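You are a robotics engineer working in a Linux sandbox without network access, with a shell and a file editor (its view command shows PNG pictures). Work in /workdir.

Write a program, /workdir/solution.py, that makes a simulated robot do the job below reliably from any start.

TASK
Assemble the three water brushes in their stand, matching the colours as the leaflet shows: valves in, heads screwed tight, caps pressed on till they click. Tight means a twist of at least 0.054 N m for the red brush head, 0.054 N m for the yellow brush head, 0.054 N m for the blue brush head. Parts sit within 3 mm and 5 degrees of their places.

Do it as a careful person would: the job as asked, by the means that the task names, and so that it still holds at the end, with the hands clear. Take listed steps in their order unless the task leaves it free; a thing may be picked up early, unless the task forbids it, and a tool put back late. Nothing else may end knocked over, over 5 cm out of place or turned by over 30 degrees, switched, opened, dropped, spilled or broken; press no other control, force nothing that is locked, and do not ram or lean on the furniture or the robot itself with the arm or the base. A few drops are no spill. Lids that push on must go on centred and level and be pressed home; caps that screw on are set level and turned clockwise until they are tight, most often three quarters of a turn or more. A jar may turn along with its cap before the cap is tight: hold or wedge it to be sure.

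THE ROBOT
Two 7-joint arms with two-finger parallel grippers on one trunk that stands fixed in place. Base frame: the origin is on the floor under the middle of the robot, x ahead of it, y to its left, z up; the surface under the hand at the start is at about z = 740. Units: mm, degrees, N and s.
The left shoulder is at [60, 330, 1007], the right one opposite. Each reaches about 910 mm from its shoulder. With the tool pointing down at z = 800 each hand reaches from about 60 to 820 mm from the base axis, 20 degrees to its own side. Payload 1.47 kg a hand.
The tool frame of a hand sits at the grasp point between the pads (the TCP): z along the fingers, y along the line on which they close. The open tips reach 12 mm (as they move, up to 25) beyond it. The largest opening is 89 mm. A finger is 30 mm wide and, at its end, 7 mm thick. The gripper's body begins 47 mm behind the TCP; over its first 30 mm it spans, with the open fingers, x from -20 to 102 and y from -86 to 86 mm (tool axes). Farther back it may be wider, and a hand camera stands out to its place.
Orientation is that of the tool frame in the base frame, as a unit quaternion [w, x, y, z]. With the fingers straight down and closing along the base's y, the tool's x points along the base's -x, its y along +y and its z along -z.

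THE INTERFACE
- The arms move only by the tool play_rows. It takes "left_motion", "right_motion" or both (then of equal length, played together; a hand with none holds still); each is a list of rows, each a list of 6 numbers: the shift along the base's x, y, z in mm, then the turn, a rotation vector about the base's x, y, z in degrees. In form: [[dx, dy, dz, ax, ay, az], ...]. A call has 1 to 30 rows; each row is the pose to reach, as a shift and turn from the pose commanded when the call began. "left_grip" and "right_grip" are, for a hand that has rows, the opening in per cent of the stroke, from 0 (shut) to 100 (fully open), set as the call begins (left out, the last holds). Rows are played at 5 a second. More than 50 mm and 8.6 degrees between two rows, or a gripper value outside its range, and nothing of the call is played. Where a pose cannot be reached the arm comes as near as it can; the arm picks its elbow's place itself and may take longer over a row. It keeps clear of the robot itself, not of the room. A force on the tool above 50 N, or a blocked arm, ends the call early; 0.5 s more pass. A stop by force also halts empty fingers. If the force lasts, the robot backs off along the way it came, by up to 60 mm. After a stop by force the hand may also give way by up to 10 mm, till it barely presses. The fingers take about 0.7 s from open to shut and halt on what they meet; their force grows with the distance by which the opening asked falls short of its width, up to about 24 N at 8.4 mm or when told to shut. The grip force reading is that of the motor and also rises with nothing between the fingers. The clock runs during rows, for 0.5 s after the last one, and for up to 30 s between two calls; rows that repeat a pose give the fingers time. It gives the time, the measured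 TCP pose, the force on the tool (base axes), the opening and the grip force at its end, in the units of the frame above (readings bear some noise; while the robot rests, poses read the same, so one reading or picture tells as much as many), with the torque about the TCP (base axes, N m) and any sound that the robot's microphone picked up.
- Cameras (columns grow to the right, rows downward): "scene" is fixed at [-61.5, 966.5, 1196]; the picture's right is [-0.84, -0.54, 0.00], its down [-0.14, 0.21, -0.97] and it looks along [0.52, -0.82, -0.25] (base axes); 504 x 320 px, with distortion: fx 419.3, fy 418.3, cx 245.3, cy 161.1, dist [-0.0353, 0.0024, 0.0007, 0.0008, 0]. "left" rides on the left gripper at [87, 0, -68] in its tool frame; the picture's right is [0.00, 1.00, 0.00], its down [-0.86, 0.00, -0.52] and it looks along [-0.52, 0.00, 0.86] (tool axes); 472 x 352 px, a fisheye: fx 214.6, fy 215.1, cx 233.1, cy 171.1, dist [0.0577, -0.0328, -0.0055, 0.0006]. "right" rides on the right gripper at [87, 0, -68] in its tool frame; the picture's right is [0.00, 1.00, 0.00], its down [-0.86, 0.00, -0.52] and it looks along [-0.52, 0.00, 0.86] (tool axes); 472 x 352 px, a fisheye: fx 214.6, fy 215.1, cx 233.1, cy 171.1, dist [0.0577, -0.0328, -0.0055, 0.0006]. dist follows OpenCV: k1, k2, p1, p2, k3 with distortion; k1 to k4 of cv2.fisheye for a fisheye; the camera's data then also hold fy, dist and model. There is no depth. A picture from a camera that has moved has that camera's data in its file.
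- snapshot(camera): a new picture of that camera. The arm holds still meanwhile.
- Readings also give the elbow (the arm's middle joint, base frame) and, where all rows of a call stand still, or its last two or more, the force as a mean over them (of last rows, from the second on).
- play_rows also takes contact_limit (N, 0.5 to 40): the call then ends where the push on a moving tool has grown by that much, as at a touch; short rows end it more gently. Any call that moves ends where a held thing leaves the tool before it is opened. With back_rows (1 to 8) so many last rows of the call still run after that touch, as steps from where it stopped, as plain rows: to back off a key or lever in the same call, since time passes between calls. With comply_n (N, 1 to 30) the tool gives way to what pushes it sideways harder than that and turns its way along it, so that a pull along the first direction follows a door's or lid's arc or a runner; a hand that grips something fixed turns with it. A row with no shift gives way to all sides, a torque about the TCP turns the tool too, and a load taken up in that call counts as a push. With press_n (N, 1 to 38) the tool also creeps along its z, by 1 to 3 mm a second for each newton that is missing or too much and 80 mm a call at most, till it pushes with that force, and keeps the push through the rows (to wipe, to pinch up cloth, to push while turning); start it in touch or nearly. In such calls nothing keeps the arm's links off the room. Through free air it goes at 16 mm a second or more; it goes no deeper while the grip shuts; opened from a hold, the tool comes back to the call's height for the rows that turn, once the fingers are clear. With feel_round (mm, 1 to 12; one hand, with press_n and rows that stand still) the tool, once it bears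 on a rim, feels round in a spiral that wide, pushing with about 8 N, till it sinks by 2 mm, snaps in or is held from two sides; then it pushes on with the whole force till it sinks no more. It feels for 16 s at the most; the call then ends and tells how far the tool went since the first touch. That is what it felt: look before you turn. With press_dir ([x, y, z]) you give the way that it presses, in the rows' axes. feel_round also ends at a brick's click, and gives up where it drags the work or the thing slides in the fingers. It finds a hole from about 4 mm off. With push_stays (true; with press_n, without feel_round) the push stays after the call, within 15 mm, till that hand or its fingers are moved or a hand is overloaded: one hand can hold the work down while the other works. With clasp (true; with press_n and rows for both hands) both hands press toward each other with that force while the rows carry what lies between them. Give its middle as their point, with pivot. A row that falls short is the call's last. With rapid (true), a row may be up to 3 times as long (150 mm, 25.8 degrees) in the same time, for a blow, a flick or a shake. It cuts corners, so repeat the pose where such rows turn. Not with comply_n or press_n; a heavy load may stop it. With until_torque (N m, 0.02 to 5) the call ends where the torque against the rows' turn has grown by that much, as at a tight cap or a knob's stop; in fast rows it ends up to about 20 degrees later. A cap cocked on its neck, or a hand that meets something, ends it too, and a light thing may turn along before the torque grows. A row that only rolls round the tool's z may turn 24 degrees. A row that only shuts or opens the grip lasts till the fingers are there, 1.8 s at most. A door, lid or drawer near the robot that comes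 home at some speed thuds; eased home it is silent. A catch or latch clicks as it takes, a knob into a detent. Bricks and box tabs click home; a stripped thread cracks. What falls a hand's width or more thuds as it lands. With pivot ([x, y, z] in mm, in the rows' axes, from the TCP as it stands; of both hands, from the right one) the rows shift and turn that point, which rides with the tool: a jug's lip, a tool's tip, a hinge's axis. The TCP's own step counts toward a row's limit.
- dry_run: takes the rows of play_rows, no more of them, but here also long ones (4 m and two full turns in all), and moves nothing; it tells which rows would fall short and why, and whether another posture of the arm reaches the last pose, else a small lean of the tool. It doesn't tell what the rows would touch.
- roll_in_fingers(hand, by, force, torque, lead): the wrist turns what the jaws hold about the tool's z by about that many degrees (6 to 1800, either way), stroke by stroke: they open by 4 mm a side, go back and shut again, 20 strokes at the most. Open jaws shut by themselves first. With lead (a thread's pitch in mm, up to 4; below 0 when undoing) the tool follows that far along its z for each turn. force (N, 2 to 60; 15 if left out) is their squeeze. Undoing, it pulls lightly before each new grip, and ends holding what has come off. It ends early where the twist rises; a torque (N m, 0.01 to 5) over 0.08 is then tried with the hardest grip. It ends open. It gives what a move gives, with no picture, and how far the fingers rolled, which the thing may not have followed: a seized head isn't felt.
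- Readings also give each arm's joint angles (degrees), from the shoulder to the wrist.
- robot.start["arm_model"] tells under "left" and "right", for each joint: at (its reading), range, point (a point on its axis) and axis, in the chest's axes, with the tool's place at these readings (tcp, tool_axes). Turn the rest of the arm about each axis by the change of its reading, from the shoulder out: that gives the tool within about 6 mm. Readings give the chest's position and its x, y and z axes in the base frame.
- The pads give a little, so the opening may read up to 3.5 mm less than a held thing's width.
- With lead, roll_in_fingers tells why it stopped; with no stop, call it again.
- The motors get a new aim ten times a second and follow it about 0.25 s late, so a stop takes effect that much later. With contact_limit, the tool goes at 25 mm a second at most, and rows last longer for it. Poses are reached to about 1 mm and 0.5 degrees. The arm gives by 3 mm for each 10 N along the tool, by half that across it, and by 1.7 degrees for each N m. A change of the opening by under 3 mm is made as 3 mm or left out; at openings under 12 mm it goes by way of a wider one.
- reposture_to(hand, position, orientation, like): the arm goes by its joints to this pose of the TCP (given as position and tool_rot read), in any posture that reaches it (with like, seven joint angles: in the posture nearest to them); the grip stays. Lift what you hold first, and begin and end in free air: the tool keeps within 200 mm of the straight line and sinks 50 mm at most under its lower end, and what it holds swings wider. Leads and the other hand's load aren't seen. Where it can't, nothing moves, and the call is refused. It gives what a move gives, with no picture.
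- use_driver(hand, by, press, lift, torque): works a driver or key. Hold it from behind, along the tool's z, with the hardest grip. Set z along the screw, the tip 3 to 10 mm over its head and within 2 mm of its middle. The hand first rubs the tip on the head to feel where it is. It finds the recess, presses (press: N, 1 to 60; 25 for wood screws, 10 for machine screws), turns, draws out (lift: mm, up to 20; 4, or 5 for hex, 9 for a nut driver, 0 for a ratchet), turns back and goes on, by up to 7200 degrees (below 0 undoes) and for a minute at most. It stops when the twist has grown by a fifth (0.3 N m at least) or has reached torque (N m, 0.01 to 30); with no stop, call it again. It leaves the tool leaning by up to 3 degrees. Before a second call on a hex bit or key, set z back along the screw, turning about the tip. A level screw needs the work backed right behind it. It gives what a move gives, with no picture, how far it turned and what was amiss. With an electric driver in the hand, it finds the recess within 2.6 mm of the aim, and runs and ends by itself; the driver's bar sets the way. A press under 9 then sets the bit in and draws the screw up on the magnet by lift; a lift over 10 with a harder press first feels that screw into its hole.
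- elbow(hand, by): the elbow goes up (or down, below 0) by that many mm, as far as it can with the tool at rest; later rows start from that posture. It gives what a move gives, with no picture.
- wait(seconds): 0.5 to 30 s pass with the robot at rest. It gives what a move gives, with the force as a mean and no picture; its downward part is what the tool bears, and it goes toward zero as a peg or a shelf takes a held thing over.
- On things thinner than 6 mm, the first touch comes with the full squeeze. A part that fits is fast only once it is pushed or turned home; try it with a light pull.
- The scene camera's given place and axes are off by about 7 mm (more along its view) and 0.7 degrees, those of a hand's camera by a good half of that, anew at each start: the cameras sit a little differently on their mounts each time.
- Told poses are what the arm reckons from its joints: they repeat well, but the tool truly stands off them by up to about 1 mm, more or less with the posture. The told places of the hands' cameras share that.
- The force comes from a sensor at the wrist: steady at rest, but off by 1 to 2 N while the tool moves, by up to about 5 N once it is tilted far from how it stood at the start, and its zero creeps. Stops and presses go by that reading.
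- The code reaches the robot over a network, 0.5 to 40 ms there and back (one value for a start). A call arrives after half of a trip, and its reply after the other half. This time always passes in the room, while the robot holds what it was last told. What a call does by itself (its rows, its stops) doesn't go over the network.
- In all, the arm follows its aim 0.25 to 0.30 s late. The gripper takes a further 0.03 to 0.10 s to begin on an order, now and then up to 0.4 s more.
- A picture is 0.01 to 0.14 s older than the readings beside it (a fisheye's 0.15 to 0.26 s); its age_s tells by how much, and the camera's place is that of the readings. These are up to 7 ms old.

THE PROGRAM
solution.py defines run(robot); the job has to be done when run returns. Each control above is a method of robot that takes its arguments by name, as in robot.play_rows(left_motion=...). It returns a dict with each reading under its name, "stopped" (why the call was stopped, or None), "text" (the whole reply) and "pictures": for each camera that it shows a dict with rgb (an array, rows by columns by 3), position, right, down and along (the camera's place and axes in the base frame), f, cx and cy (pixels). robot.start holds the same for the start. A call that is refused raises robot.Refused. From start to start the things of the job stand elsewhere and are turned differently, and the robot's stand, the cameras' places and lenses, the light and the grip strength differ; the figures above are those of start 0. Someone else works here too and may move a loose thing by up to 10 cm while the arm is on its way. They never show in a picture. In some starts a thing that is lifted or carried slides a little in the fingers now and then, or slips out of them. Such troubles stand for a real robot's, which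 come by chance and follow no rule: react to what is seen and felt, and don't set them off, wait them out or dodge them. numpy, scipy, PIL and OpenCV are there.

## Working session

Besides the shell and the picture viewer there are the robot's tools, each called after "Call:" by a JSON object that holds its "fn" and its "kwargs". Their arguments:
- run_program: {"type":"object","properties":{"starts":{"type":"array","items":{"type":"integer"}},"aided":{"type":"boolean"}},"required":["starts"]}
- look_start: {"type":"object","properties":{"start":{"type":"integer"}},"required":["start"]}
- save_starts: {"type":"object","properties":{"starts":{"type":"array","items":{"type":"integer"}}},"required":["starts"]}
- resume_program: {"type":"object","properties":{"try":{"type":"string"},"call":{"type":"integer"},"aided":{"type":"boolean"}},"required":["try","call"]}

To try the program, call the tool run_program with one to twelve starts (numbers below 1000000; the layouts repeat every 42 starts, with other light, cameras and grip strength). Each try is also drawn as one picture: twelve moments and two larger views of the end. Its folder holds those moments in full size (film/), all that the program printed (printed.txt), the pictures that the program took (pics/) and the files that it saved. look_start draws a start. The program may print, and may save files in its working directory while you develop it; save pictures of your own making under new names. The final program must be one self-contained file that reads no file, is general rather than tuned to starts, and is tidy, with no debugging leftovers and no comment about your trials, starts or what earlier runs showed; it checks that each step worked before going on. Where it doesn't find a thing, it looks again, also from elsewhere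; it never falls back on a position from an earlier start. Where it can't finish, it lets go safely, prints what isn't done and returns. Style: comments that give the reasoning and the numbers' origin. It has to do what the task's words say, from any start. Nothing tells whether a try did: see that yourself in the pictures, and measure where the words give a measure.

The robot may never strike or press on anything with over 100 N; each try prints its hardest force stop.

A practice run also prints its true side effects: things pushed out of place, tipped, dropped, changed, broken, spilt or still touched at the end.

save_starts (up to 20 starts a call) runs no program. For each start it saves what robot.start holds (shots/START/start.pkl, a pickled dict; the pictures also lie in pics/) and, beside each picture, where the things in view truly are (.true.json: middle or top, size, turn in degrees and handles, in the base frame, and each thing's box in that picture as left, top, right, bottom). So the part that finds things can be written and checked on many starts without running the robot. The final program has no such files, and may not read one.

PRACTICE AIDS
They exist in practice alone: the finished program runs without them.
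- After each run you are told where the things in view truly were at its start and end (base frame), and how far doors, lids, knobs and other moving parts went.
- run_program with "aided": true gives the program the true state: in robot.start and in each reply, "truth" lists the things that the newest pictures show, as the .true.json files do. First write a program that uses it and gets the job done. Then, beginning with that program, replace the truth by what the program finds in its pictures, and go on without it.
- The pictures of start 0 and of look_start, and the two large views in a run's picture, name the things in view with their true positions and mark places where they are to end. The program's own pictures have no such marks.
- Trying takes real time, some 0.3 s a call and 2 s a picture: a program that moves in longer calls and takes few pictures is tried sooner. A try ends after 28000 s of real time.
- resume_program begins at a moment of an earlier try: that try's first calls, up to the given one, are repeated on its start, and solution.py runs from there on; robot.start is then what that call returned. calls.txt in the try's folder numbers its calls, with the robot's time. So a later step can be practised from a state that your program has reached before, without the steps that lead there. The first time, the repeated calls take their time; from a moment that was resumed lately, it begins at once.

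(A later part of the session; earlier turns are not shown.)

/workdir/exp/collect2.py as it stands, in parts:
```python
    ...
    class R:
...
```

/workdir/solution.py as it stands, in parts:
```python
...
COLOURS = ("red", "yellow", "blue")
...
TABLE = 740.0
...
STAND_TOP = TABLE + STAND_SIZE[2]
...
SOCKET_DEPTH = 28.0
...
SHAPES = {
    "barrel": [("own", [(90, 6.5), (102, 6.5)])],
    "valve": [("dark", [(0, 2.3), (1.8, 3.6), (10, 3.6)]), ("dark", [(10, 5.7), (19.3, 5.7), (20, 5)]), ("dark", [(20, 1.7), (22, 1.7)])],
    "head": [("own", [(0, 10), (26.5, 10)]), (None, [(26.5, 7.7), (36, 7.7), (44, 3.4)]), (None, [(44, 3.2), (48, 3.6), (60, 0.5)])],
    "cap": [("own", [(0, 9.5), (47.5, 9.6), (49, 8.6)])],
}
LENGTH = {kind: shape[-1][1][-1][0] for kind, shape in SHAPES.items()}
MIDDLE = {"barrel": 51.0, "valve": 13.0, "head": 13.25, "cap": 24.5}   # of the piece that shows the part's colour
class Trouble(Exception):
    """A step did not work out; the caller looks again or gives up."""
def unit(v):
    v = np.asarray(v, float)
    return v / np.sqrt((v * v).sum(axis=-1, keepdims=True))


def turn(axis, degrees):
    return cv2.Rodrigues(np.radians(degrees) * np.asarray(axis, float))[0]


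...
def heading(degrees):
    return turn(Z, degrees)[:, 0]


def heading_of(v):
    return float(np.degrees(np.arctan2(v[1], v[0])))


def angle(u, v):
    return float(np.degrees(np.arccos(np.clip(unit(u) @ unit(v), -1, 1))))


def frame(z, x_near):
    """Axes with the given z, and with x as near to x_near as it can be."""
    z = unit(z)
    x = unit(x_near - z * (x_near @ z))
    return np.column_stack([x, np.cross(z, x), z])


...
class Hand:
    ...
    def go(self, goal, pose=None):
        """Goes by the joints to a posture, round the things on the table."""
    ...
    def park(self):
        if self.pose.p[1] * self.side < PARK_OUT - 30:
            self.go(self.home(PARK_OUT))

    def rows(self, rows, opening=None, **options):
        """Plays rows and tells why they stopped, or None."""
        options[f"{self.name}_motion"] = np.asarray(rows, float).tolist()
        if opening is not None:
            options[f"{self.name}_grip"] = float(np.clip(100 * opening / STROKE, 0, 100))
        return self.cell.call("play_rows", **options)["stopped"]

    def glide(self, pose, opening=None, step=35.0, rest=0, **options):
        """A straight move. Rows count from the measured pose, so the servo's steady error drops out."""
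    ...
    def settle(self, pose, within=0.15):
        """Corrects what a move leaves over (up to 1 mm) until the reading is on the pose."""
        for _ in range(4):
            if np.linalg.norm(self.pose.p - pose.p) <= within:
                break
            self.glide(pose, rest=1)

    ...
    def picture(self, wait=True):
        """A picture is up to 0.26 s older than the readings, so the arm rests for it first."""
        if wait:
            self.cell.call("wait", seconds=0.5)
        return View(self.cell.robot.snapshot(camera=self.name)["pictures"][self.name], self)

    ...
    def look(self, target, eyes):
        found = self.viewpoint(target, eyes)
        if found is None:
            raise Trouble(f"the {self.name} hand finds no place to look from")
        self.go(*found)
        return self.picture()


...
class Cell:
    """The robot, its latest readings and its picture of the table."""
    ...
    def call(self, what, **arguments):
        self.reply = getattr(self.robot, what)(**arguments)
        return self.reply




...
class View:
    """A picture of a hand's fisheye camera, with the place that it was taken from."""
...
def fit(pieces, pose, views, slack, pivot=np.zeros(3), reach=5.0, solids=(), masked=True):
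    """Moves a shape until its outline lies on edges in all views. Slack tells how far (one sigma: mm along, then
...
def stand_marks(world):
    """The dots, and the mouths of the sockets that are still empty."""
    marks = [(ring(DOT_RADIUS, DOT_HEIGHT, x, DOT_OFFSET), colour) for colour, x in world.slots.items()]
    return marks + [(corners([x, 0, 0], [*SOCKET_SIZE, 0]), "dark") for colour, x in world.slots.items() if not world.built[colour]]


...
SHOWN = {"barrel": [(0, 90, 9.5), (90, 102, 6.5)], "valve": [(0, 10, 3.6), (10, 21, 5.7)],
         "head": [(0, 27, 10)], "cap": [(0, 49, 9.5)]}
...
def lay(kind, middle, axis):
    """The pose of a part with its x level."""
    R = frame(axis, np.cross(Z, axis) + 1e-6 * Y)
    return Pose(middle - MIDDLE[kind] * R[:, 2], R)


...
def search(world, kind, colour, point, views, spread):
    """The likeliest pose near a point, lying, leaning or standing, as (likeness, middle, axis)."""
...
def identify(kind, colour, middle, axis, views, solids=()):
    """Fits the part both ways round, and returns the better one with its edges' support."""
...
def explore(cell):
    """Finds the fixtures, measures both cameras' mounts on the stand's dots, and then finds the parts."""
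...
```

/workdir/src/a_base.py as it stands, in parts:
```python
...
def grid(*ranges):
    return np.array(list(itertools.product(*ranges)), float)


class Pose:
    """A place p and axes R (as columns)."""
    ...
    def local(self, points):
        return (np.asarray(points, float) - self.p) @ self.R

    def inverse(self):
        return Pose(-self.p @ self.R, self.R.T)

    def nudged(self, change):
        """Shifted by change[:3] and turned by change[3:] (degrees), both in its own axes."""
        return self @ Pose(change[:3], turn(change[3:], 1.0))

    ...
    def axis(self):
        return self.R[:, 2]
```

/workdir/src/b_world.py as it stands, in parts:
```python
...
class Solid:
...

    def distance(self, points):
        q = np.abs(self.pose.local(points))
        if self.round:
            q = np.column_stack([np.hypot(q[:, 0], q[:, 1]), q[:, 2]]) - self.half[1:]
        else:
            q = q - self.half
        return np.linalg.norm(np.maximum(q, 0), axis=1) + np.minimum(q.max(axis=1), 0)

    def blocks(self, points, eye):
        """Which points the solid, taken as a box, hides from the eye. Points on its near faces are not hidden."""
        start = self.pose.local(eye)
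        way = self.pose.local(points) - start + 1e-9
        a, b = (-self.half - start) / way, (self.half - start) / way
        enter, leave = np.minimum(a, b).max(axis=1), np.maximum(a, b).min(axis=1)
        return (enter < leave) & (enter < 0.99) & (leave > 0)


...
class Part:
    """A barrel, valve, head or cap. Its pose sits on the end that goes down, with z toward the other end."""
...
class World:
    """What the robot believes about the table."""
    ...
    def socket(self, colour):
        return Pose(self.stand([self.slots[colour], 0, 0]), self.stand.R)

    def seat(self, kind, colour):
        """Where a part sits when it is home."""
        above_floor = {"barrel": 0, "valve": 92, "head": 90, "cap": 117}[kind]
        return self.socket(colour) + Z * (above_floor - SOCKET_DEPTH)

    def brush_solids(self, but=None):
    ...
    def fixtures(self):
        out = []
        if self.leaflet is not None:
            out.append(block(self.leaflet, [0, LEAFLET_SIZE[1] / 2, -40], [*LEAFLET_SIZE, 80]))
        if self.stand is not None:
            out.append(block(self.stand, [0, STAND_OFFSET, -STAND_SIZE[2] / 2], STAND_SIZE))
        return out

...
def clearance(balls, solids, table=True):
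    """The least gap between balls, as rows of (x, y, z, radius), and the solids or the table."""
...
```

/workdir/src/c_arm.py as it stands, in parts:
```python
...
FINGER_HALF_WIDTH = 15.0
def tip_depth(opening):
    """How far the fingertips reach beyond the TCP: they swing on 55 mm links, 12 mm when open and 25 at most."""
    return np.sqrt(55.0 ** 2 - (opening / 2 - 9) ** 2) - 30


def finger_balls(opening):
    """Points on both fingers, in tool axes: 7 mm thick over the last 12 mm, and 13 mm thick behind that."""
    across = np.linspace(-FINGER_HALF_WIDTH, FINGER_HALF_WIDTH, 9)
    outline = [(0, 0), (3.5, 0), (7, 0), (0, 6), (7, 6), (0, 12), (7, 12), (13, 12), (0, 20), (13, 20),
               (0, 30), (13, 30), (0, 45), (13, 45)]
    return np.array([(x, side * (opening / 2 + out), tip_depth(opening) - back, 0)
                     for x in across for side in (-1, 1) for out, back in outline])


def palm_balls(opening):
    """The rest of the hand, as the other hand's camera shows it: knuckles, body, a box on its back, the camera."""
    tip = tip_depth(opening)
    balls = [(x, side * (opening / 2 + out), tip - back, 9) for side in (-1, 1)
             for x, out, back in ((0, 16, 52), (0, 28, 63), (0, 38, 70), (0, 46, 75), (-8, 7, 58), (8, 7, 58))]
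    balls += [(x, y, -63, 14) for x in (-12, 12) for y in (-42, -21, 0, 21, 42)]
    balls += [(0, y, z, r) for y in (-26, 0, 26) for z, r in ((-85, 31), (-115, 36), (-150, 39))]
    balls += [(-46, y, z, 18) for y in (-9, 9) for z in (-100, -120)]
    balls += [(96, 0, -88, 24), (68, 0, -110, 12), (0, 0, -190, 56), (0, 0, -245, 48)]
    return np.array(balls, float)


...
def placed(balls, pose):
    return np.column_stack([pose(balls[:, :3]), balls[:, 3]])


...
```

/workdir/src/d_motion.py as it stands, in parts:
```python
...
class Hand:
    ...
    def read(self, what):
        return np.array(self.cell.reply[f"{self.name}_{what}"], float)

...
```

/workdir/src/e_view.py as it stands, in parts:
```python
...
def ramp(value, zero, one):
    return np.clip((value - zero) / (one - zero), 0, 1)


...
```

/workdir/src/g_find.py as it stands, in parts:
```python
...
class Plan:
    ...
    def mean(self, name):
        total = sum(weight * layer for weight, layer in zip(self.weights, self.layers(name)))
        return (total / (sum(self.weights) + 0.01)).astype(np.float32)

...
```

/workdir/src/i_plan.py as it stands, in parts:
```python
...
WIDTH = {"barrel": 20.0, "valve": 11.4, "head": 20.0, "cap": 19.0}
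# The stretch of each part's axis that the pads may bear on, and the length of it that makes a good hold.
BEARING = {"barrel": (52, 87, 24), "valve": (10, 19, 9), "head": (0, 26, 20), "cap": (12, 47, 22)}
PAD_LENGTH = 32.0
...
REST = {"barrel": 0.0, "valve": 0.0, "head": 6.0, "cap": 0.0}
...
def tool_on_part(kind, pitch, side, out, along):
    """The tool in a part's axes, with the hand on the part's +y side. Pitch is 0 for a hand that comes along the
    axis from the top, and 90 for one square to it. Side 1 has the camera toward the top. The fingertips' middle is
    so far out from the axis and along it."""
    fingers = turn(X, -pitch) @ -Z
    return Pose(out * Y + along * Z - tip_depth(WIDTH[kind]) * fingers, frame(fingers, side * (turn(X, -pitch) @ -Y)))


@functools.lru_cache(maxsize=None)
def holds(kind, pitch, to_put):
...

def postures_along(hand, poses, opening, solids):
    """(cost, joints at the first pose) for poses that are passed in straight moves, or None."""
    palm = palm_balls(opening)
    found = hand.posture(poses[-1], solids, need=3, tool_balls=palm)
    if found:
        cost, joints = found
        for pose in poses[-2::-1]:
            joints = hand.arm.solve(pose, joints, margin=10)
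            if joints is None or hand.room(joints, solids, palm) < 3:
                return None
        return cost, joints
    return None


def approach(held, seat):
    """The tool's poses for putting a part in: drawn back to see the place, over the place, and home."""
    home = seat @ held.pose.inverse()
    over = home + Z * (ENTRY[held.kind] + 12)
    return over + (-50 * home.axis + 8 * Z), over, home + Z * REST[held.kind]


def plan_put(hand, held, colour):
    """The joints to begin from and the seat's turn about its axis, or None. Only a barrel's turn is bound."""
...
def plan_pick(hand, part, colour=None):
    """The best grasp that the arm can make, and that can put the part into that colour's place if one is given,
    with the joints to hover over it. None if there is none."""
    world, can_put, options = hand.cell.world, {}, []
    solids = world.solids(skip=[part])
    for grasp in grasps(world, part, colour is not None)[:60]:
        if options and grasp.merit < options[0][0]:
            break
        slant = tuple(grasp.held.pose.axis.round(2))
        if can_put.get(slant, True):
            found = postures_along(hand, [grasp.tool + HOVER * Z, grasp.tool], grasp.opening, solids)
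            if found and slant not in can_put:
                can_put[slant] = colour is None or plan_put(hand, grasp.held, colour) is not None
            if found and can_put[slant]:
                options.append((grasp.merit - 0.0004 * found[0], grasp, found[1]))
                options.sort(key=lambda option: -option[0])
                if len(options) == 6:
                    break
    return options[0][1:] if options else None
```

```bash
cd /workdir && python - <<'E'
p='src/i_plan.py'; s=open(p).read()
a=s.index('@functools.lru_cache'); b=s.index('def postures_along')
s=s[:a]+'''def rooms(points, shifts, solids):
    """The least gap of the points to the solids and the table, for each of many shifts."""
    moved = (points + shifts[:, None]).reshape(-1, 3)
    return np.min([moved[:, 2] - TABLE] + [solid.distance(moved) for solid in solids], axis=0).reshape(len(shifts), -1).min(axis=1)


@functools.lru_cache(maxsize=None)
def holds(kind, pitch, to_put):
    """The ways that the pads can bear on a part at a pitch, as rows of (out, along, merit). A hold that is to put
    the part in must reach past its axis, and keep the fingers off what the part goes into."""
    first, last, enough = BEARING[kind]
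    table = grid([0], np.arange(-9, 7.1, 0.75 if pitch else 3), np.arange(first - 10, last + 13, 1 if kind == "valve" else 2))
    tool = tool_on_part(kind, pitch, 1, 0, 0)
    x, _, z = tool.local(np.outer(np.arange(first + 0.5, last), Z) - table[:, None]).transpose(2, 0, 1)
    back = tip_depth(WIDTH[kind]) - z
    inside = np.minimum(np.minimum(FINGER_HALF_WIDTH - np.abs(x), PAD_LENGTH - back) + 3, back + (0 if to_put else 3))
    bearing = ramp(inside, 0, 3).sum(axis=1) / enough
    merit = np.minimum(bearing, 1) + 0.015 * np.minimum(inside.max(axis=1), 7) - 0.008 * np.abs(x.mean(axis=1))
    usable = bearing > 0.4
    if to_put:
        world = World()
        world.stand, world.slots = Pose(STAND_TOP * Z, np.eye(3)), {"red": 0.0}
        world.built["red"], world.tight = list(SHAPES)[:list(SHAPES).index(kind)], {"red"}
        fingers = (world.seat(kind, "red") @ tool)(finger_balls(WIDTH[kind])[:, :3]) + Z * REST[kind]
        merit -= 0.2 * (rooms(fingers, table, world.solids()) < 1)
        usable &= rooms(fingers + Z * (3 if kind == "valve" else 0), table, world.solids()) > 1   # a valve is pressed home later
    return np.column_stack([table[:, 1:], merit])[usable]


def near(solids, point, within):
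    return [solid for solid in solids if solid.distance(point[None])[0] < within]


class Grasp:
    """A tool pose on a part, the part in tool axes, the opening to come down with, and how good all that is."""

    def __init__(self, tool, held, opening, merit):
        self.tool, self.held, self.opening, self.merit = tool, held, opening, merit


def best_hold(table, pose, tool, width, opening, solids):
    """Of the holds at one pitch and roll, the best that leaves the fingers 1.2 mm of room, as (merit, out, along)."""
    fingers = tool(np.vstack([finger_balls(opening), finger_balls(width)])[:, :3])
    tips = fingers.reshape(2, -1, 14, 3)[[0, 1], :, [2, 0]].reshape(-1, 3)   # outer edges when open, inner when shut
    # The tips' edges alone sift out most holds; the rest are tried with the whole fingers and the tips' way down.
    for points in (tips, np.vstack([fingers] + [tips + Z * up for up in (7, 14, 21)])):
        room = rooms(points, table[:, :2] @ pose.R[:, 1:].T, solids)
        merits = table[:, 2] + 0.07 * np.minimum(room, 3)
        order = [i for i in np.argsort(-merits) if room[i] >= 1.2][:14]
        if not order:
            return None
        best, table = (merits[order[0]], *table[order[0], :2]), table[order]
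    return best


def grasps(world, part, to_put=True):
    """Grasps that leave the fingers and the palm room, the best first."""
    kind, width = part.kind, WIDTH[part.kind]
    solids = near(world.solids(skip=[part]), part.middle, 260)
    close = near(solids, part.middle, 40 + LENGTH[kind] / 2)
    standing = abs(part.pose.axis[2]) > 0.7
    rolls = (0, 180) if kind == "barrel" else range(0, 360, 15) if standing else (0, 12, -12, 22, -22, 32, -32)
    pitches = (0, 20, 35, 45, 60, 70, 80, 90) + (() if to_put else (105, 120, 135, 160, 180))
    found = []
    for pitch, roll, opening in itertools.product(pitches, rolls, (width + 9, width + 4)):
        pose = part.pose.nudged([0, 0, 0, 0, 0, roll])
        tool = pose @ tool_on_part(kind, pitch, 1, 0, 0)
        hold = tool.axis[2] < -0.55 and len(holds(kind, pitch, to_put)) and best_hold(holds(kind, pitch, to_put), pose, tool, width, opening, close)
        for side in (1, -1) if hold else ():
            grip = tool_on_part(kind, pitch, side, *hold[1:])
            room = clearance(placed(palm_balls(opening), pose @ grip), solids + part.solids())
            if room >= 4 and (pitch or side == 1):
                # A hand that is nearly upright at the table and slants down at the stand has most room in both
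                # places; with its camera on the top's side, it looks down on what the part goes into.
                awkward = (0.004 * pitch if standing else 0.009 * abs(pitch - 70) + 0.005 * abs(roll)) \\
                    + 0.25 * (side < 0) + 0.15 * (opening < width + 5) + 0.02 * max(10 - room, 0)
                found.append(Grasp(pose @ grip, Part(kind, part.colour, grip.inverse()), opening, hold[0] - awkward))
    return sorted(found, key=lambda grasp: -grasp.merit)


'''+s[b:]
s=s.replace('''BEARING = {"barrel": (52, 87, 24), "valve": (10, 19, 9), "head": (0, 26, 20), "cap": (12, 47, 22)}''','''BEARING = {"barrel": (52, 87, 18), "valve": (10, 19, 8), "head": (0, 26, 16), "cap": (12, 47, 16)}''')
s=s.replace('if len(options) == 6:','if len(options) == 4:')
open(p,'w').write(s)
E
export OMP_NUM_THREADS=1 OPENBLAS_NUM_THREADS=1; python exp/p1.py start0 start8; python -m cProfile -s tottime exp/p1.py start1 | head -40
```

```text
start0 [538.31 -47.82 776.  ] -76
   red barrel     [566. 135. 769.] 90 pitch 70 side 1 tip [-1.5 68. ] open 29.0 merit 1.25 tilt 20 1.1s
   yellow barrel  [581. 258. 768.] 90 pitch 70 side 1 tip [-2.25 70.  ] open 29.0 merit 1.24 tilt 20 0.7s
   blue barrel    [573. 196. 769.] 90 pitch 70 side 1 tip [-2.25 70.  ] open 29.0 merit 1.24 tilt 20 0.5s
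   valve          [599. 286. 760.] 0 pitch 0 side 1 tip [ 6. 11.] open 20.4 merit 1.08 tilt 0 3.5s
   valve          [705. 277. 759.] 0 pitch 0 side 1 tip [ 0. 11.] open 20.4 merit 1.13 tilt 0 2.6s
   valve          [675.  94. 763.] 0 pitch 0 side 1 tip [-9. 11.] open 20.4 merit 1.06 tilt 0 2.0s
   red head       [ 791. -310.  750.] 90 pitch 80 side 1 tip [-2.25 12.  ] open 29.0 merit 1.01 tilt 16 4.4s
   yellow head    [ 619. -358.  759.] 90 pitch 70 side 1 tip [-2.25 12.  ] open 29.0 merit 1.28 tilt 20 1.0s
   blue head      [ 538. -224.  759.] 90 pitch 90 side 1 tip [-5.25 12.  ] open 29.0 merit 0.96 tilt 22 2.9s
   red cap        [ 767. -205.  750.] 90 pitch 90 side 1 tip [-1.5 16. ] open 23.0 merit 0.23 tilt 22 5.4s
   yellow cap     [ 758. -359.  751.] 90 pitch 70 side 1 tip [-3. 28.] open 23.0 merit 1.13 tilt 20 1.0s
   blue cap       [ 637. -250.  759.] 90 pitch 70 side 1 tip [-1.5 28. ] open 28.0 merit 1.29 tilt 20 1.7s
start8 [549.72 -55.99 776.  ] 14
   red barrel     [603. 173. 769.] 90 pitch 70 side 1 tip [-2.25 70.  ] open 29.0 merit 1.23 tilt 20 0.6s
   yellow barrel  [620. 296. 768.] 90 pitch 70 side 1 tip [-4.5 54. ] open 29.0 merit 1.21 tilt 20 0.5s
   blue barrel    [612. 234. 769.] 90 pitch 70 side 1 tip [-1.5 68. ] open 29.0 merit 1.24 tilt 20 0.6s
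   valve          [760. 236. 746.] 90 NONE 0 1.2s
   valve          [680. 186. 761.] 0 pitch 0 side 1 tip [ 3. 11.] open 20.4 merit 1.10 tilt 0 3.3s
   valve          [730. 193. 761.] 0 NONE 0 1.4s
   red head       [ 639. -329.  759.] 90 pitch 90 side 1 tip [-1.5 28. ] open 24.0 merit 0.07 tilt 22 1.3s
   yellow head    [ 603. -322.  759.] 90 pitch 70 side 1 tip [-1.5 10. ] open 29.0 merit 1.26 tilt 20 1.8s
   blue head      [ 694. -152.  759.] 90 pitch 70 side 1 tip [-2.25 12.  ] open 29.0 merit 1.29 tilt 20 1.9s
   red cap        [ 728. -287.  759.] 90 pitch 70 side 1 tip [-1.5 28. ] open 28.0 merit 1.29 tilt 20 1.5s
   yellow cap     [ 759. -160.  749.] 90 pitch 45 side -1 tip [3. 6.] open 28.0 merit 0.40 tilt 45 1.1s
   blue cap       [ 557. -299.  759.] 90 pitch 80 side 1 tip [-1.5 30. ] open 28.0 merit 1.02 tilt 16 1.5s
start1 [534.68  82.47 776.  ] -172
   red barrel     [610. 215. 769.] 90 pitch 70 side 1 tip [-2.25 70.  ] open 29.0 merit 1.23 tilt 20 1.6s
   yellow barrel  [605. 339. 769.] 90 pitch 70 side 1 tip [-1.5 68. ] open 29.0 merit 1.23 tilt 20 0.8s
   blue barrel    [608. 277. 769.] 90 pitch 70 side 1 tip [-2.25 70.  ] open 29.0 merit 1.23 tilt 20 0.8s
   valve          [667. 181. 762.] 0 pitch 0 side 1 tip [ 0. 11.] open 20.4 merit 1.13 tilt 0 5.1s
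   valve          [697. 387. 753.] 0 pitch 0 side 1 tip [ 0. 11.] open 20.4 merit 1.06 tilt 0 3.4s
   valve          [728. 185. 762.] 0 pitch 0 side 1 tip [-3. 11.] open 20.4 merit 1.10 tilt 0 2.9s
   red head       [ 575. -238.  763.] 0 pitch 0 side 1 tip [0. 4.] open 29.0 merit 1.31 tilt 0 7.1s
   yellow head    [ 685. -133.  758.] 90 pitch 70 side 1 tip [-1.5 10. ] open 29.0 merit 1.25 tilt 20 3.5s
   blue head      [ 751. -206.  750.] 90 pitch 90 side 1 tip [-2.25 12.  ] open 29.0 merit 1.00 tilt 12 1.5s
   red cap        [ 678. -341.  750.] 90 pitch 70 side 1 tip [-1.5 28. ] open 28.0 merit 1.29 tilt 20 5.1s
   yellow cap     [ 610. -162.  759.] 90 pitch 70 side 1 tip [-1.5 28. ] open 28.0 merit 1.29 tilt 20 2.4s
   blue cap       [ 638. -200.  759.] 90 pitch 70 side 1 tip [-1.5 28. ] open 28.0 merit 1.29 tilt 20 1.7s
         4655203 function calls (4638936 primitive calls) in 37.004 seconds

   Ordered by: internal time

   ncalls  tottime  percall  cumtime  percall filename:lineno(function)
   260686   10.672    0.000   10.672    0.000 {method 'reduce' of 'numpy.ufunc' objects}
    45239    5.009    0.000   19.671    0.000 b_world.py:9(distance)
    45263    2.992    0.000    3.033    0.000 a_base.py:102(local)
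   612689    1.837    0.000    1.837    0.000 c_arm.py:7(tip_depth)
     2870    1.743    0.001    6.703    0.002 b_world.py:146(clearance)
    50862    1.230    0.000    4.353    0.000 _linalg.py:2623(norm)
     5999    1.066    0.000    2.181    0.000 c_arm.py:55(chain)
    58517    1.031    0.000    1.031    0.000 {Rodrigues}
     2170    0.810    0.000   16.901    0.008 i_plan.py:23(rooms)
   108742    0.804    0.000    0.804    0.000 {built-in method numpy.array}
     2407    0.765    0.000    3.264    0.001 c_arm.py:12(finger_balls)
    33597    0.644    0.000    0.792    0.000 _shape_base_impl.py:628(column_stack)
      448    0.512    0.001    4.198    0.009 c_arm.py:64(solve)
     9180    0.472    0.000    1.502    0.000 numeric.py:1556(cross)
    53245    0.451    0.000    1.375    0.000 a_base.py:55(turn)
     1184    0.414    0.000   13.009    0.011 i_plan.py:63(best_hold)
    55080    0.380    0.000    0.551    0.000 numeric.py:1420(normalize_axis_tuple)
    27037    0.361    0.000    0.389    0.000 a_base.py:93(__call__)
    27540    0.257    0.000    0.928    0.000 numeric.py:1482(moveaxis)
   142466    0.211    0.000    7.263    0.000 {method 'max' of 'numpy.ndarray' objects}
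     5345    0.188    0.000    0.252    0.000 _index_tricks_impl.py:344(__getitem__)
   294210    0.186    0.000    0.186    0.000 {built-in method numpy.asarray}
```

```bash
cd /workdir && python - <<'E'
p='src/b_world.py'; s=open(p).read()
a=s.index('    def distance'); b=s.index('    def blocks')
s=s[:a]+'''    def distance(self, points):
        """Below 0 for points inside."""
        x, y, z = np.abs(self.pose.R.T @ (points - self.pose.p).T)
        if self.round:
            x, y = np.sqrt(x * x + y * y), -np.inf
        x, y, z = x - self.half[0], y - self.half[1], z - self.half[2]
        outside = np.sqrt(np.maximum(x, 0) ** 2 + np.maximum(y, 0) ** 2 + np.maximum(z, 0) ** 2)
        return outside + np.minimum(np.maximum(np.maximum(x, y), z), 0)

'''+s[b:]
open(p,'w').write(s)
p='src/c_arm.py'; s=open(p).read()
s=s.replace('def finger_balls(opening):','@functools.lru_cache\ndef finger_balls(opening):').replace('def palm_balls(opening):','@functools.lru_cache\ndef palm_balls(opening):')
open(p,'w').write(s)
E
cat > src/k_pick.py <<'E'


# ---------------------------------------------------------------- picking a part up

class Gone(Trouble):
    """The part isn't where it was thought to be."""


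def eyes_round(world, part, headings, elevations, distance=135.0):
    """Camera places round a part; those with no other thing in the line of sight come first."""
    eyes = [part.middle + distance * (heading(yaw) * np.cos(up) + Z * np.sin(up)) for up in np.radians(elevations) for yaw in headings]
    marks = part.pose(np.outer([0, SHOWN[part.kind][-1][1]], Z)) + 3 * Z
    others = near(world.solids(skip=[part]), part.middle, distance)
    return sorted(eyes, key=lambda eye: any(solid.blocks(marks, eye).any() for solid in others))


def recognise(world, part, views, spread):
    """The part as close views show it, or Gone."""
    score, middle, axis = search(world, part.kind, part.colour, part.middle, views, spread)
    if score < 0.4:
        raise Gone(f"the {part} isn't where it was")
    return middle, axis


def examine(hand, part):
    """Looks at a part from above and then from the side, along it if it lies: that shows which way round it is.
    Puts it and its neighbours right in the world, and returns it with the views."""
    world, kind = hand.cell.world, part.kind
    back = heading_of(hand.arm.points[0] - part.middle)
    views = [hand.look(part.middle, eyes_round(world, part, back + np.array([180, 90, -90, 0]), [60] if kind == "valve" else [85, 70]))]
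    middle, axis = recognise(world, part, views, 12)
    part.pose = lay(kind, middle, axis)
    if kind == "valve" or abs(axis[2]) > 0.7:
        headings = heading_of(views[0].pose.p - middle) + np.array([90, -90, 135, -135])
    else:
        headings = heading_of(axis) + np.array([0, 180, 25, -25, 155, 205])
    views.append(hand.look(middle, eyes_round(world, part, headings, [48, 62])))
    seen, support = identify(kind, part.colour, *recognise(world, part, views, 6), views, world.fixtures())
    if support < 0.4:
        raise Gone(f"the {part} doesn't look like one from near")
    part.pose = seen.pose
    for other in world.loose:
        if other is not part and near(other.solids(), part.middle, 35 + LENGTH[kind] / 2):
            seen, support = identify(other.kind, other.colour, other.middle, other.pose.axis, views, world.fixtures())
            if support > 0.5:
                other.pose = seen.pose
    return views


def holding(hand):
    """The pads give a little, and a round part that sits at their very edge reads narrower still."""
    return hand.held is not None and -3.5 < hand.opening - WIDTH[hand.held.kind] < 2.5


def check_hold(hand):
    if not holding(hand):
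        name, hand.held = hand.held, None
        raise Gone(f"the {name} isn't between the fingers")


def pick(hand, part, grasp, joints, views):
    """Hovers, makes sure that the part is still there, comes down feeling for obstacles, grips and lifts."""
    world = hand.cell.world
    hand.grip(grasp.opening)
    hand.go(joints, grasp.tool + HOVER * Z)
    view = hand.picture()
    if fit(part.pieces(), part.pose, [view], [1, 1, 1, 1, 1, 0], MIDDLE[part.kind] * Z, 3.0, world.fixtures())[1] < 0.3:
        raise Gone(f"the {part} has moved")
    high = grasp.tool + Z * (LENGTH[part.kind] * abs(part.pose.axis[2]) + 18)
    touched = hand.glide(high, contact_limit=4)
    if not touched:
        hand.settle(high)
        touched = hand.glide(grasp.tool, step=2.0, contact_limit=3)
    if touched and hand.pose.p[2] > grasp.tool.p[2] + 1.5:
        hand.glide(grasp.tool + HOVER * Z)
        raise Trouble(f"the fingers met something on their way round the {part}")
    if touched:   # shutting them while they touch a board would drag it along
        hand.glide(hand.pose + Z * 1.2)
    hand.grip(0)
    world.loose.remove(part)
    hand.held = part.at(grasp.held.pose + (hand.pose.local(part.middle) - grasp.held.middle) * [1, 0, 1])
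    hand.glide(hand.pose + 15 * Z, step=5.0)
    hand.glide(grasp.tool + (HOVER + 15) * Z)
    check_hold(hand)
E
cat > src/l_put.py <<'E'


# ---------------------------------------------------------------- putting a part in

class StandMoved(Trouble):
    """The stand isn't where it was thought to be."""


def brush_pieces(world, colour):
    """What shows of a brush as far as it is built, in its barrel's axes."""
    pieces, base = [], world.seat("barrel", colour).inverse()
    for kind in world.built[colour]:
        part = Part(kind, colour, base @ world.seat(kind, colour))
        pieces += [(part.pose(vertices), material) for vertices, material in part.pieces()[kind == "valve":]]
    return pieces


def sight_seat(hand, kind, colour, views):
    """Where the seat truly is: the stand may have crept, and a barrel can lean by 2 degrees in its socket."""
    world = hand.cell.world
    hiding = world.brush_solids() + ([] if hand.held is None else hand.held.at(views[-1].tool @ hand.held.pose).solids())
    stand, support = fit(stand_marks(world), world.stand, views, [3, 3, 0, 0, 0, 2], reach=8, solids=hiding)
    if support > 0.6:
        world.stand = stand
    seat = world.seat(kind, colour)
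    if world.built[colour]:
        barrel, support = fit(brush_pieces(world, colour), world.seat("barrel", colour), views, [0.7, 0.7, 0.3, 1.5, 1.5, 1],
                              SOCKET_DEPTH / 2 * Z, 8.0, world.fixtures() + world.brush_solids(but=colour))
        meets = barrel(Z * (seat.p[2] + ENTRY[kind] / 2 - barrel.p[2]))
        seat = Pose([*meets[:2], seat.p[2]], seat.R)
    print("   seat support", round(support, 2), (seat.p - world.seat(kind, colour).p).round(2))
    if support < 0.4:
        raise StandMoved("the stand isn't where it was")
    return seat


def sight_held(hand, view):
    """The part as it sits in the fingers now. It can slide between the pads and swing about their line, no more."""
    held = hand.held
    pivot = held.pose.local(tip_depth(hand.opening) * Z)[2] * Z
    pose, support = fit(held.pieces(), view.tool @ held.pose, [view], [0.1, 1, 1, 2, 0.1, 0], pivot, 4.0)
    seen = view.tool.inverse() @ pose
    print("   held support", round(support, 2), held.pose.local(seen.p).round(2), round(angle(held.pose.axis, seen.axis), 1))
    return held.at(seen)


def feel_in(hand, home, kind):
    """Lowers the part by feel. Where it stands on a rim, it is lifted and tried again a little to the side."""
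    forward = unit(home.R @ (hand.held.pose.R[:, 1]) * [1, 1, 0])
    tries = [np.zeros(3)] + [radius * turn(Z, yaw) @ forward for radius in (1.3, 2.6) for yaw in (0, 180, 90, 270, 45, 225, 135, 315)]
    height = ENTRY[kind] - REST[kind] + 3
    for shift in tries:
        hand.glide(home + shift + Z * height, contact_limit=4)
        hand.settle(home + shift + Z * height)
        touched = hand.glide(home + shift - 3 * Z, step=1.4, contact_limit=3)
        check_hold(hand)
        short = hand.pose.p[2] - home.p[2]
        print("   feel", shift.round(1), touched, round(short, 1), hand.read("wrist_force"))
        if short < 0.55 * (ENTRY[kind] - REST[kind]):
            return
        height = short + 4
        hand.glide(hand.pose + 4 * Z)
    raise Trouble(f"the {hand.held} doesn't go in")


def put(hand, colour):
    """Carries the held part to its place in that colour's socket, sets it in and lets go."""
    world, kind = hand.cell.world, hand.held.kind
    found = plan_put(hand, hand.held, colour)
    if found is None:
        raise Trouble(f"the {hand.name} hand can't put the {hand.held} in as it holds it")
    joints, yaw = found
    spin = [0, 0, 0, 0, 0, yaw]
    back, over, _ = approach(hand.held, world.seat(kind, colour).nudged(spin))
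    hand.go(joints, back)
    check_hold(hand)
    views = [hand.picture()]
    hand.held = sight_held(hand, views[0])
    seat = sight_seat(hand, kind, colour, views)
    hand.glide(approach(hand.held, seat.nudged(spin))[1], contact_limit=5)
    views.append(hand.picture())
    check_hold(hand)
    sight_held(hand, views[1])
    sight_seat(hand, kind, colour, views)
    back, over, home = approach(hand.held, seat.nudged(spin))
    feel_in(hand, home, kind)
    hand.grip(WIDTH[kind] + 12)
    hand.held = None
    world.built[colour].append(kind)
    hand.glide(hand.pose + (-25 * home.axis * [1, 1, 0] + 12 * Z), step=10.0)
    hand.glide(back + 25 * Z)


def upright_over(cell, hand, colour, low, opening, sweep):
    """Brings a hand, the given one if it can, upright over a brush. It has to be able to come down till its tips
    are at the height low, and there to turn by the sweep. Returns that hand."""
    world = cell.world
    solids, balls = world.solids(skip_brush=colour), np.vstack([finger_balls(opening), palm_balls(opening)])
    at = np.array([*world.socket(colour).p[:2], low - tip_depth(opening)])
    for hand in (hand, hand.other):
        hand.other.park()
        outward = heading_of(at - hand.arm.points[0])
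        options = []
        for yaw in range(-120, 121, 15):
            pose = Pose(at, frame(-Z, heading(outward + yaw)))
            room = min(clearance(placed(balls, pose.nudged([0, 0, 0, 0, 0, by])), solids) for by in np.linspace(0, sweep, 7))
            if room >= 2:
                options.append((abs(yaw) - 5 * min(room, 15), pose))
        for _, pose in sorted(options, key=lambda option: option[0]):
            high = Pose([*at[:2], STAND_TOP + 190], pose.R)
            found = postures_along(hand, [high, pose], opening, solids)
            if found:
                hand.grip(opening)
                hand.go(found[1], high)
                return hand
    raise Trouble(f"no hand can get over the {colour} brush")
E
cat > exp/dbg.py <<'E'


# ---- dev hooks
import pickle, time, os, traceback
np.set_printoptions(precision=2,suppress=True,linewidth=200)
LOG=[]; TAG=['survey']; T={}; LAST=[None]; CELL=[None]
START=int(os.getcwd().split('start')[-1]) if 'start' in os.getcwd() else -1
def dump_world(w):
    P=lambda p:None if p is None else (p.p,p.R)
    return dict(stand=P(w.stand),slots=dict(w.slots),leaflet=P(w.leaflet),boards=[(b.pose.p,b.pose.R,b.railed) for b in w.boards],loose=[(p.kind,p.colour,p.pose.p,p.pose.R) for p in w.loose],clutter=[(s.pose.p,s.half) for s in w.clutter],built={k:list(v) for k,v in w.built.items()},tight=set(w.tight))
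_V=View.__init__
def _init(s,pic,hand):
    import sys
    _V(s,pic,hand); h=hand.held; f=sys._getframe(1); names=[]
    while f: names.append(f.f_code.co_name); f=f.f_back
    tag='calib' if 'circle_stand' in names else 'survey' if 'survey' in names else [n for n in names if n not in('picture','look','wrapped','<listcomp>')][0]
    LOG.append(dict(tag=tag,cam=hand.name,pic=pic,read={k:v for k,v in hand.cell.reply.items() if k not in('pictures','truth','text')},truth=LAST[0],
        held=h and (h.kind,h.colour,h.pose.p,h.pose.R),mount=(hand.mount.p,hand.mount.R),bias=hand.bias,white=hand.white,world=dump_world(hand.cell.world)))
    print(f'  pic {len(LOG)-1} {tag} t={hand.cell.reply["clock"]}')
View.__init__=_init
_C=Cell.__init__
def _cinit(s,robot):
    class R:
        def __getattr__(s,k):
            f=getattr(robot,k)
            if not callable(f) or k=='Refused': return f
            def g(**a):
                r=f(**a)
                x=' | '.join(l for l in r.get('text','').split('\n') if l and not l.startswith(('left_','right_','chest','clock','stops so')))
                if x and k!='snapshot' and 'truth' not in x: print('     >',k,r.get('clock'),x[:300])
                return r
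            return g
        def snapshot(s,**k):
            r=robot.snapshot(**k); LAST[0]=r.get('truth')
            for t in r.get('truth',[]):
                if 'centre' in t: T[t['name'],tuple(t['centre'])]=t
            return r
    _C(s,R()); CELL[0]=s
Cell.__init__=_cinit
def truth(*keys):
    r=CELL[0].robot.snapshot(camera='scene')
    for t in r.get('truth',[]):
        if all(k in t['name'] for k in keys): print('    truth',{k:v for k,v in t.items() if k not in('box','size')})
def describe(g):
    t=g.held.pose.inverse(); tip=t([0,0,tip_depth(WIDTH[g.held.kind])]); a=g.held.pose.axis
    return f"pitch {angle(a,-Z):.0f} side {np.sign(a[0]+1e-6):.0f} tip {tip[1:]} open {g.opening} merit {g.merit:.2f} tilt {angle(g.tool.axis,-Z):.0f}"
def save(): pickle.dump(dict(log=LOG,truth=list(T.values())),open('log.pkl','wb'))
E
cat > exp/one.py <<'E'
def show(h,tag): print('   ',tag,h.cell.reply['clock'],h.pose.p,'F',h.read('wrist_force'),'T',h.read('torque'),'w',h.opening,'J7',h.joints[6])
def tipto(h,z,**k):
    p=Pose([*h.cell.world.socket(COL).p[:2],z-tip_depth(h.opening)],h.pose.R); return h.glide(p,**k)
def run(robot):
    global COL
    cell=Cell(robot); w=cell.world
    try:
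        explore(cell); print([(h.mount.p,h.bias) for h in cell.hands.values()])
        best=lambda p:max([g.merit for g in grasps(w,p)]+[0])
        COL=max(COLOURS,key=lambda c:min(best(p) for p in w.loose if p.colour==c))
        for kind in SHAPES:
            part=max([p for p in w.loose if p.kind==kind and p.colour in(COL,None)],key=best)
            hand=cell.hands['left' if part.middle[1]>0 else 'right']; hand.other.park(); hand.grip(0)
            views=examine(hand,part); print(part,part.middle,part.pose.axis)
            g,j=plan_pick(hand,part,COL); print(describe(g))
            pick(hand,part,g,j,views); show(hand,'picked')
            put(hand,COL); truth(kind)
            if kind=='valve':
                hand=upright_over(cell,hand,COL,860,0,0); hand.picture()
                tipto(hand,868); tipto(hand,855,step=1.0,contact_limit=2); show(hand,'touch')
                for n in (8,15): hand.rows(np.zeros((4,6)),press_n=n); show(hand,f'press {n}')
                tipto(hand,940); truth('valve')
            if kind=='head':
                hand=upright_over(cell,hand,COL,842,32,60); hand.picture()
                tipto(hand,848,contact_limit=3); show(hand,'down')
                if START%2:
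                    for i in range(4):
                        r=cell.call('roll_in_fingers',hand=hand.name,by=1200,force=15,lead=2,torque=0.07); show(hand,'roll'); truth(COL,'head')
                        if r.get('fingers rolled',0)<1100: break
                else:
                    def spin(by,step=24,**k):
                        n=int(np.ceil(abs(by)/step)); return hand.rows([[0,0,0,0,0,-by*(i+1)/n] for i in range(n)],**k)
                    for i in range(8):
                        spin(-120-hand.joints[6]); hand.grip(0); show(hand,'gripped')
                        st=spin(240,12,until_torque=0.03); show(hand,f'spun {st}'); truth(COL,'head')
                        if st: break
                        hand.grip(32)
                    for i in range(14 if START%4==0 else 3):
                        spin(4); show(hand,'more')
                    truth(COL,'head'); hand.grip(32)
                tipto(hand,940); w.tight.add(COL)
            if kind=='cap':
                hand=upright_over(cell,hand,COL,910,0,0); hand.picture()
                tipto(hand,935,contact_limit=3); tipto(hand,905,step=1.0,contact_limit=2); show(hand,'touch')
                for n in (5,10,15,20,26,33): hand.rows(np.zeros((4,6)),press_n=n); show(hand,f'press {n}')
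                tipto(hand,960); truth(COL); hand.picture()
    except Exception: traceback.print_exc(file=__import__('sys').stdout)
    finally: save()
E
cat > build.sh <<'E'
#!/bin/sh
# build.sh [extra files]: concatenates src and the extras into solution.py
cd /workdir && cat src/*.py "$@" > solution.py && python -m py_compile solution.py && wc -l solution.py
E
chmod +x build.sh; ./build.sh exp/dbg.py exp/one.py
```

```text
1706 solution.py
```

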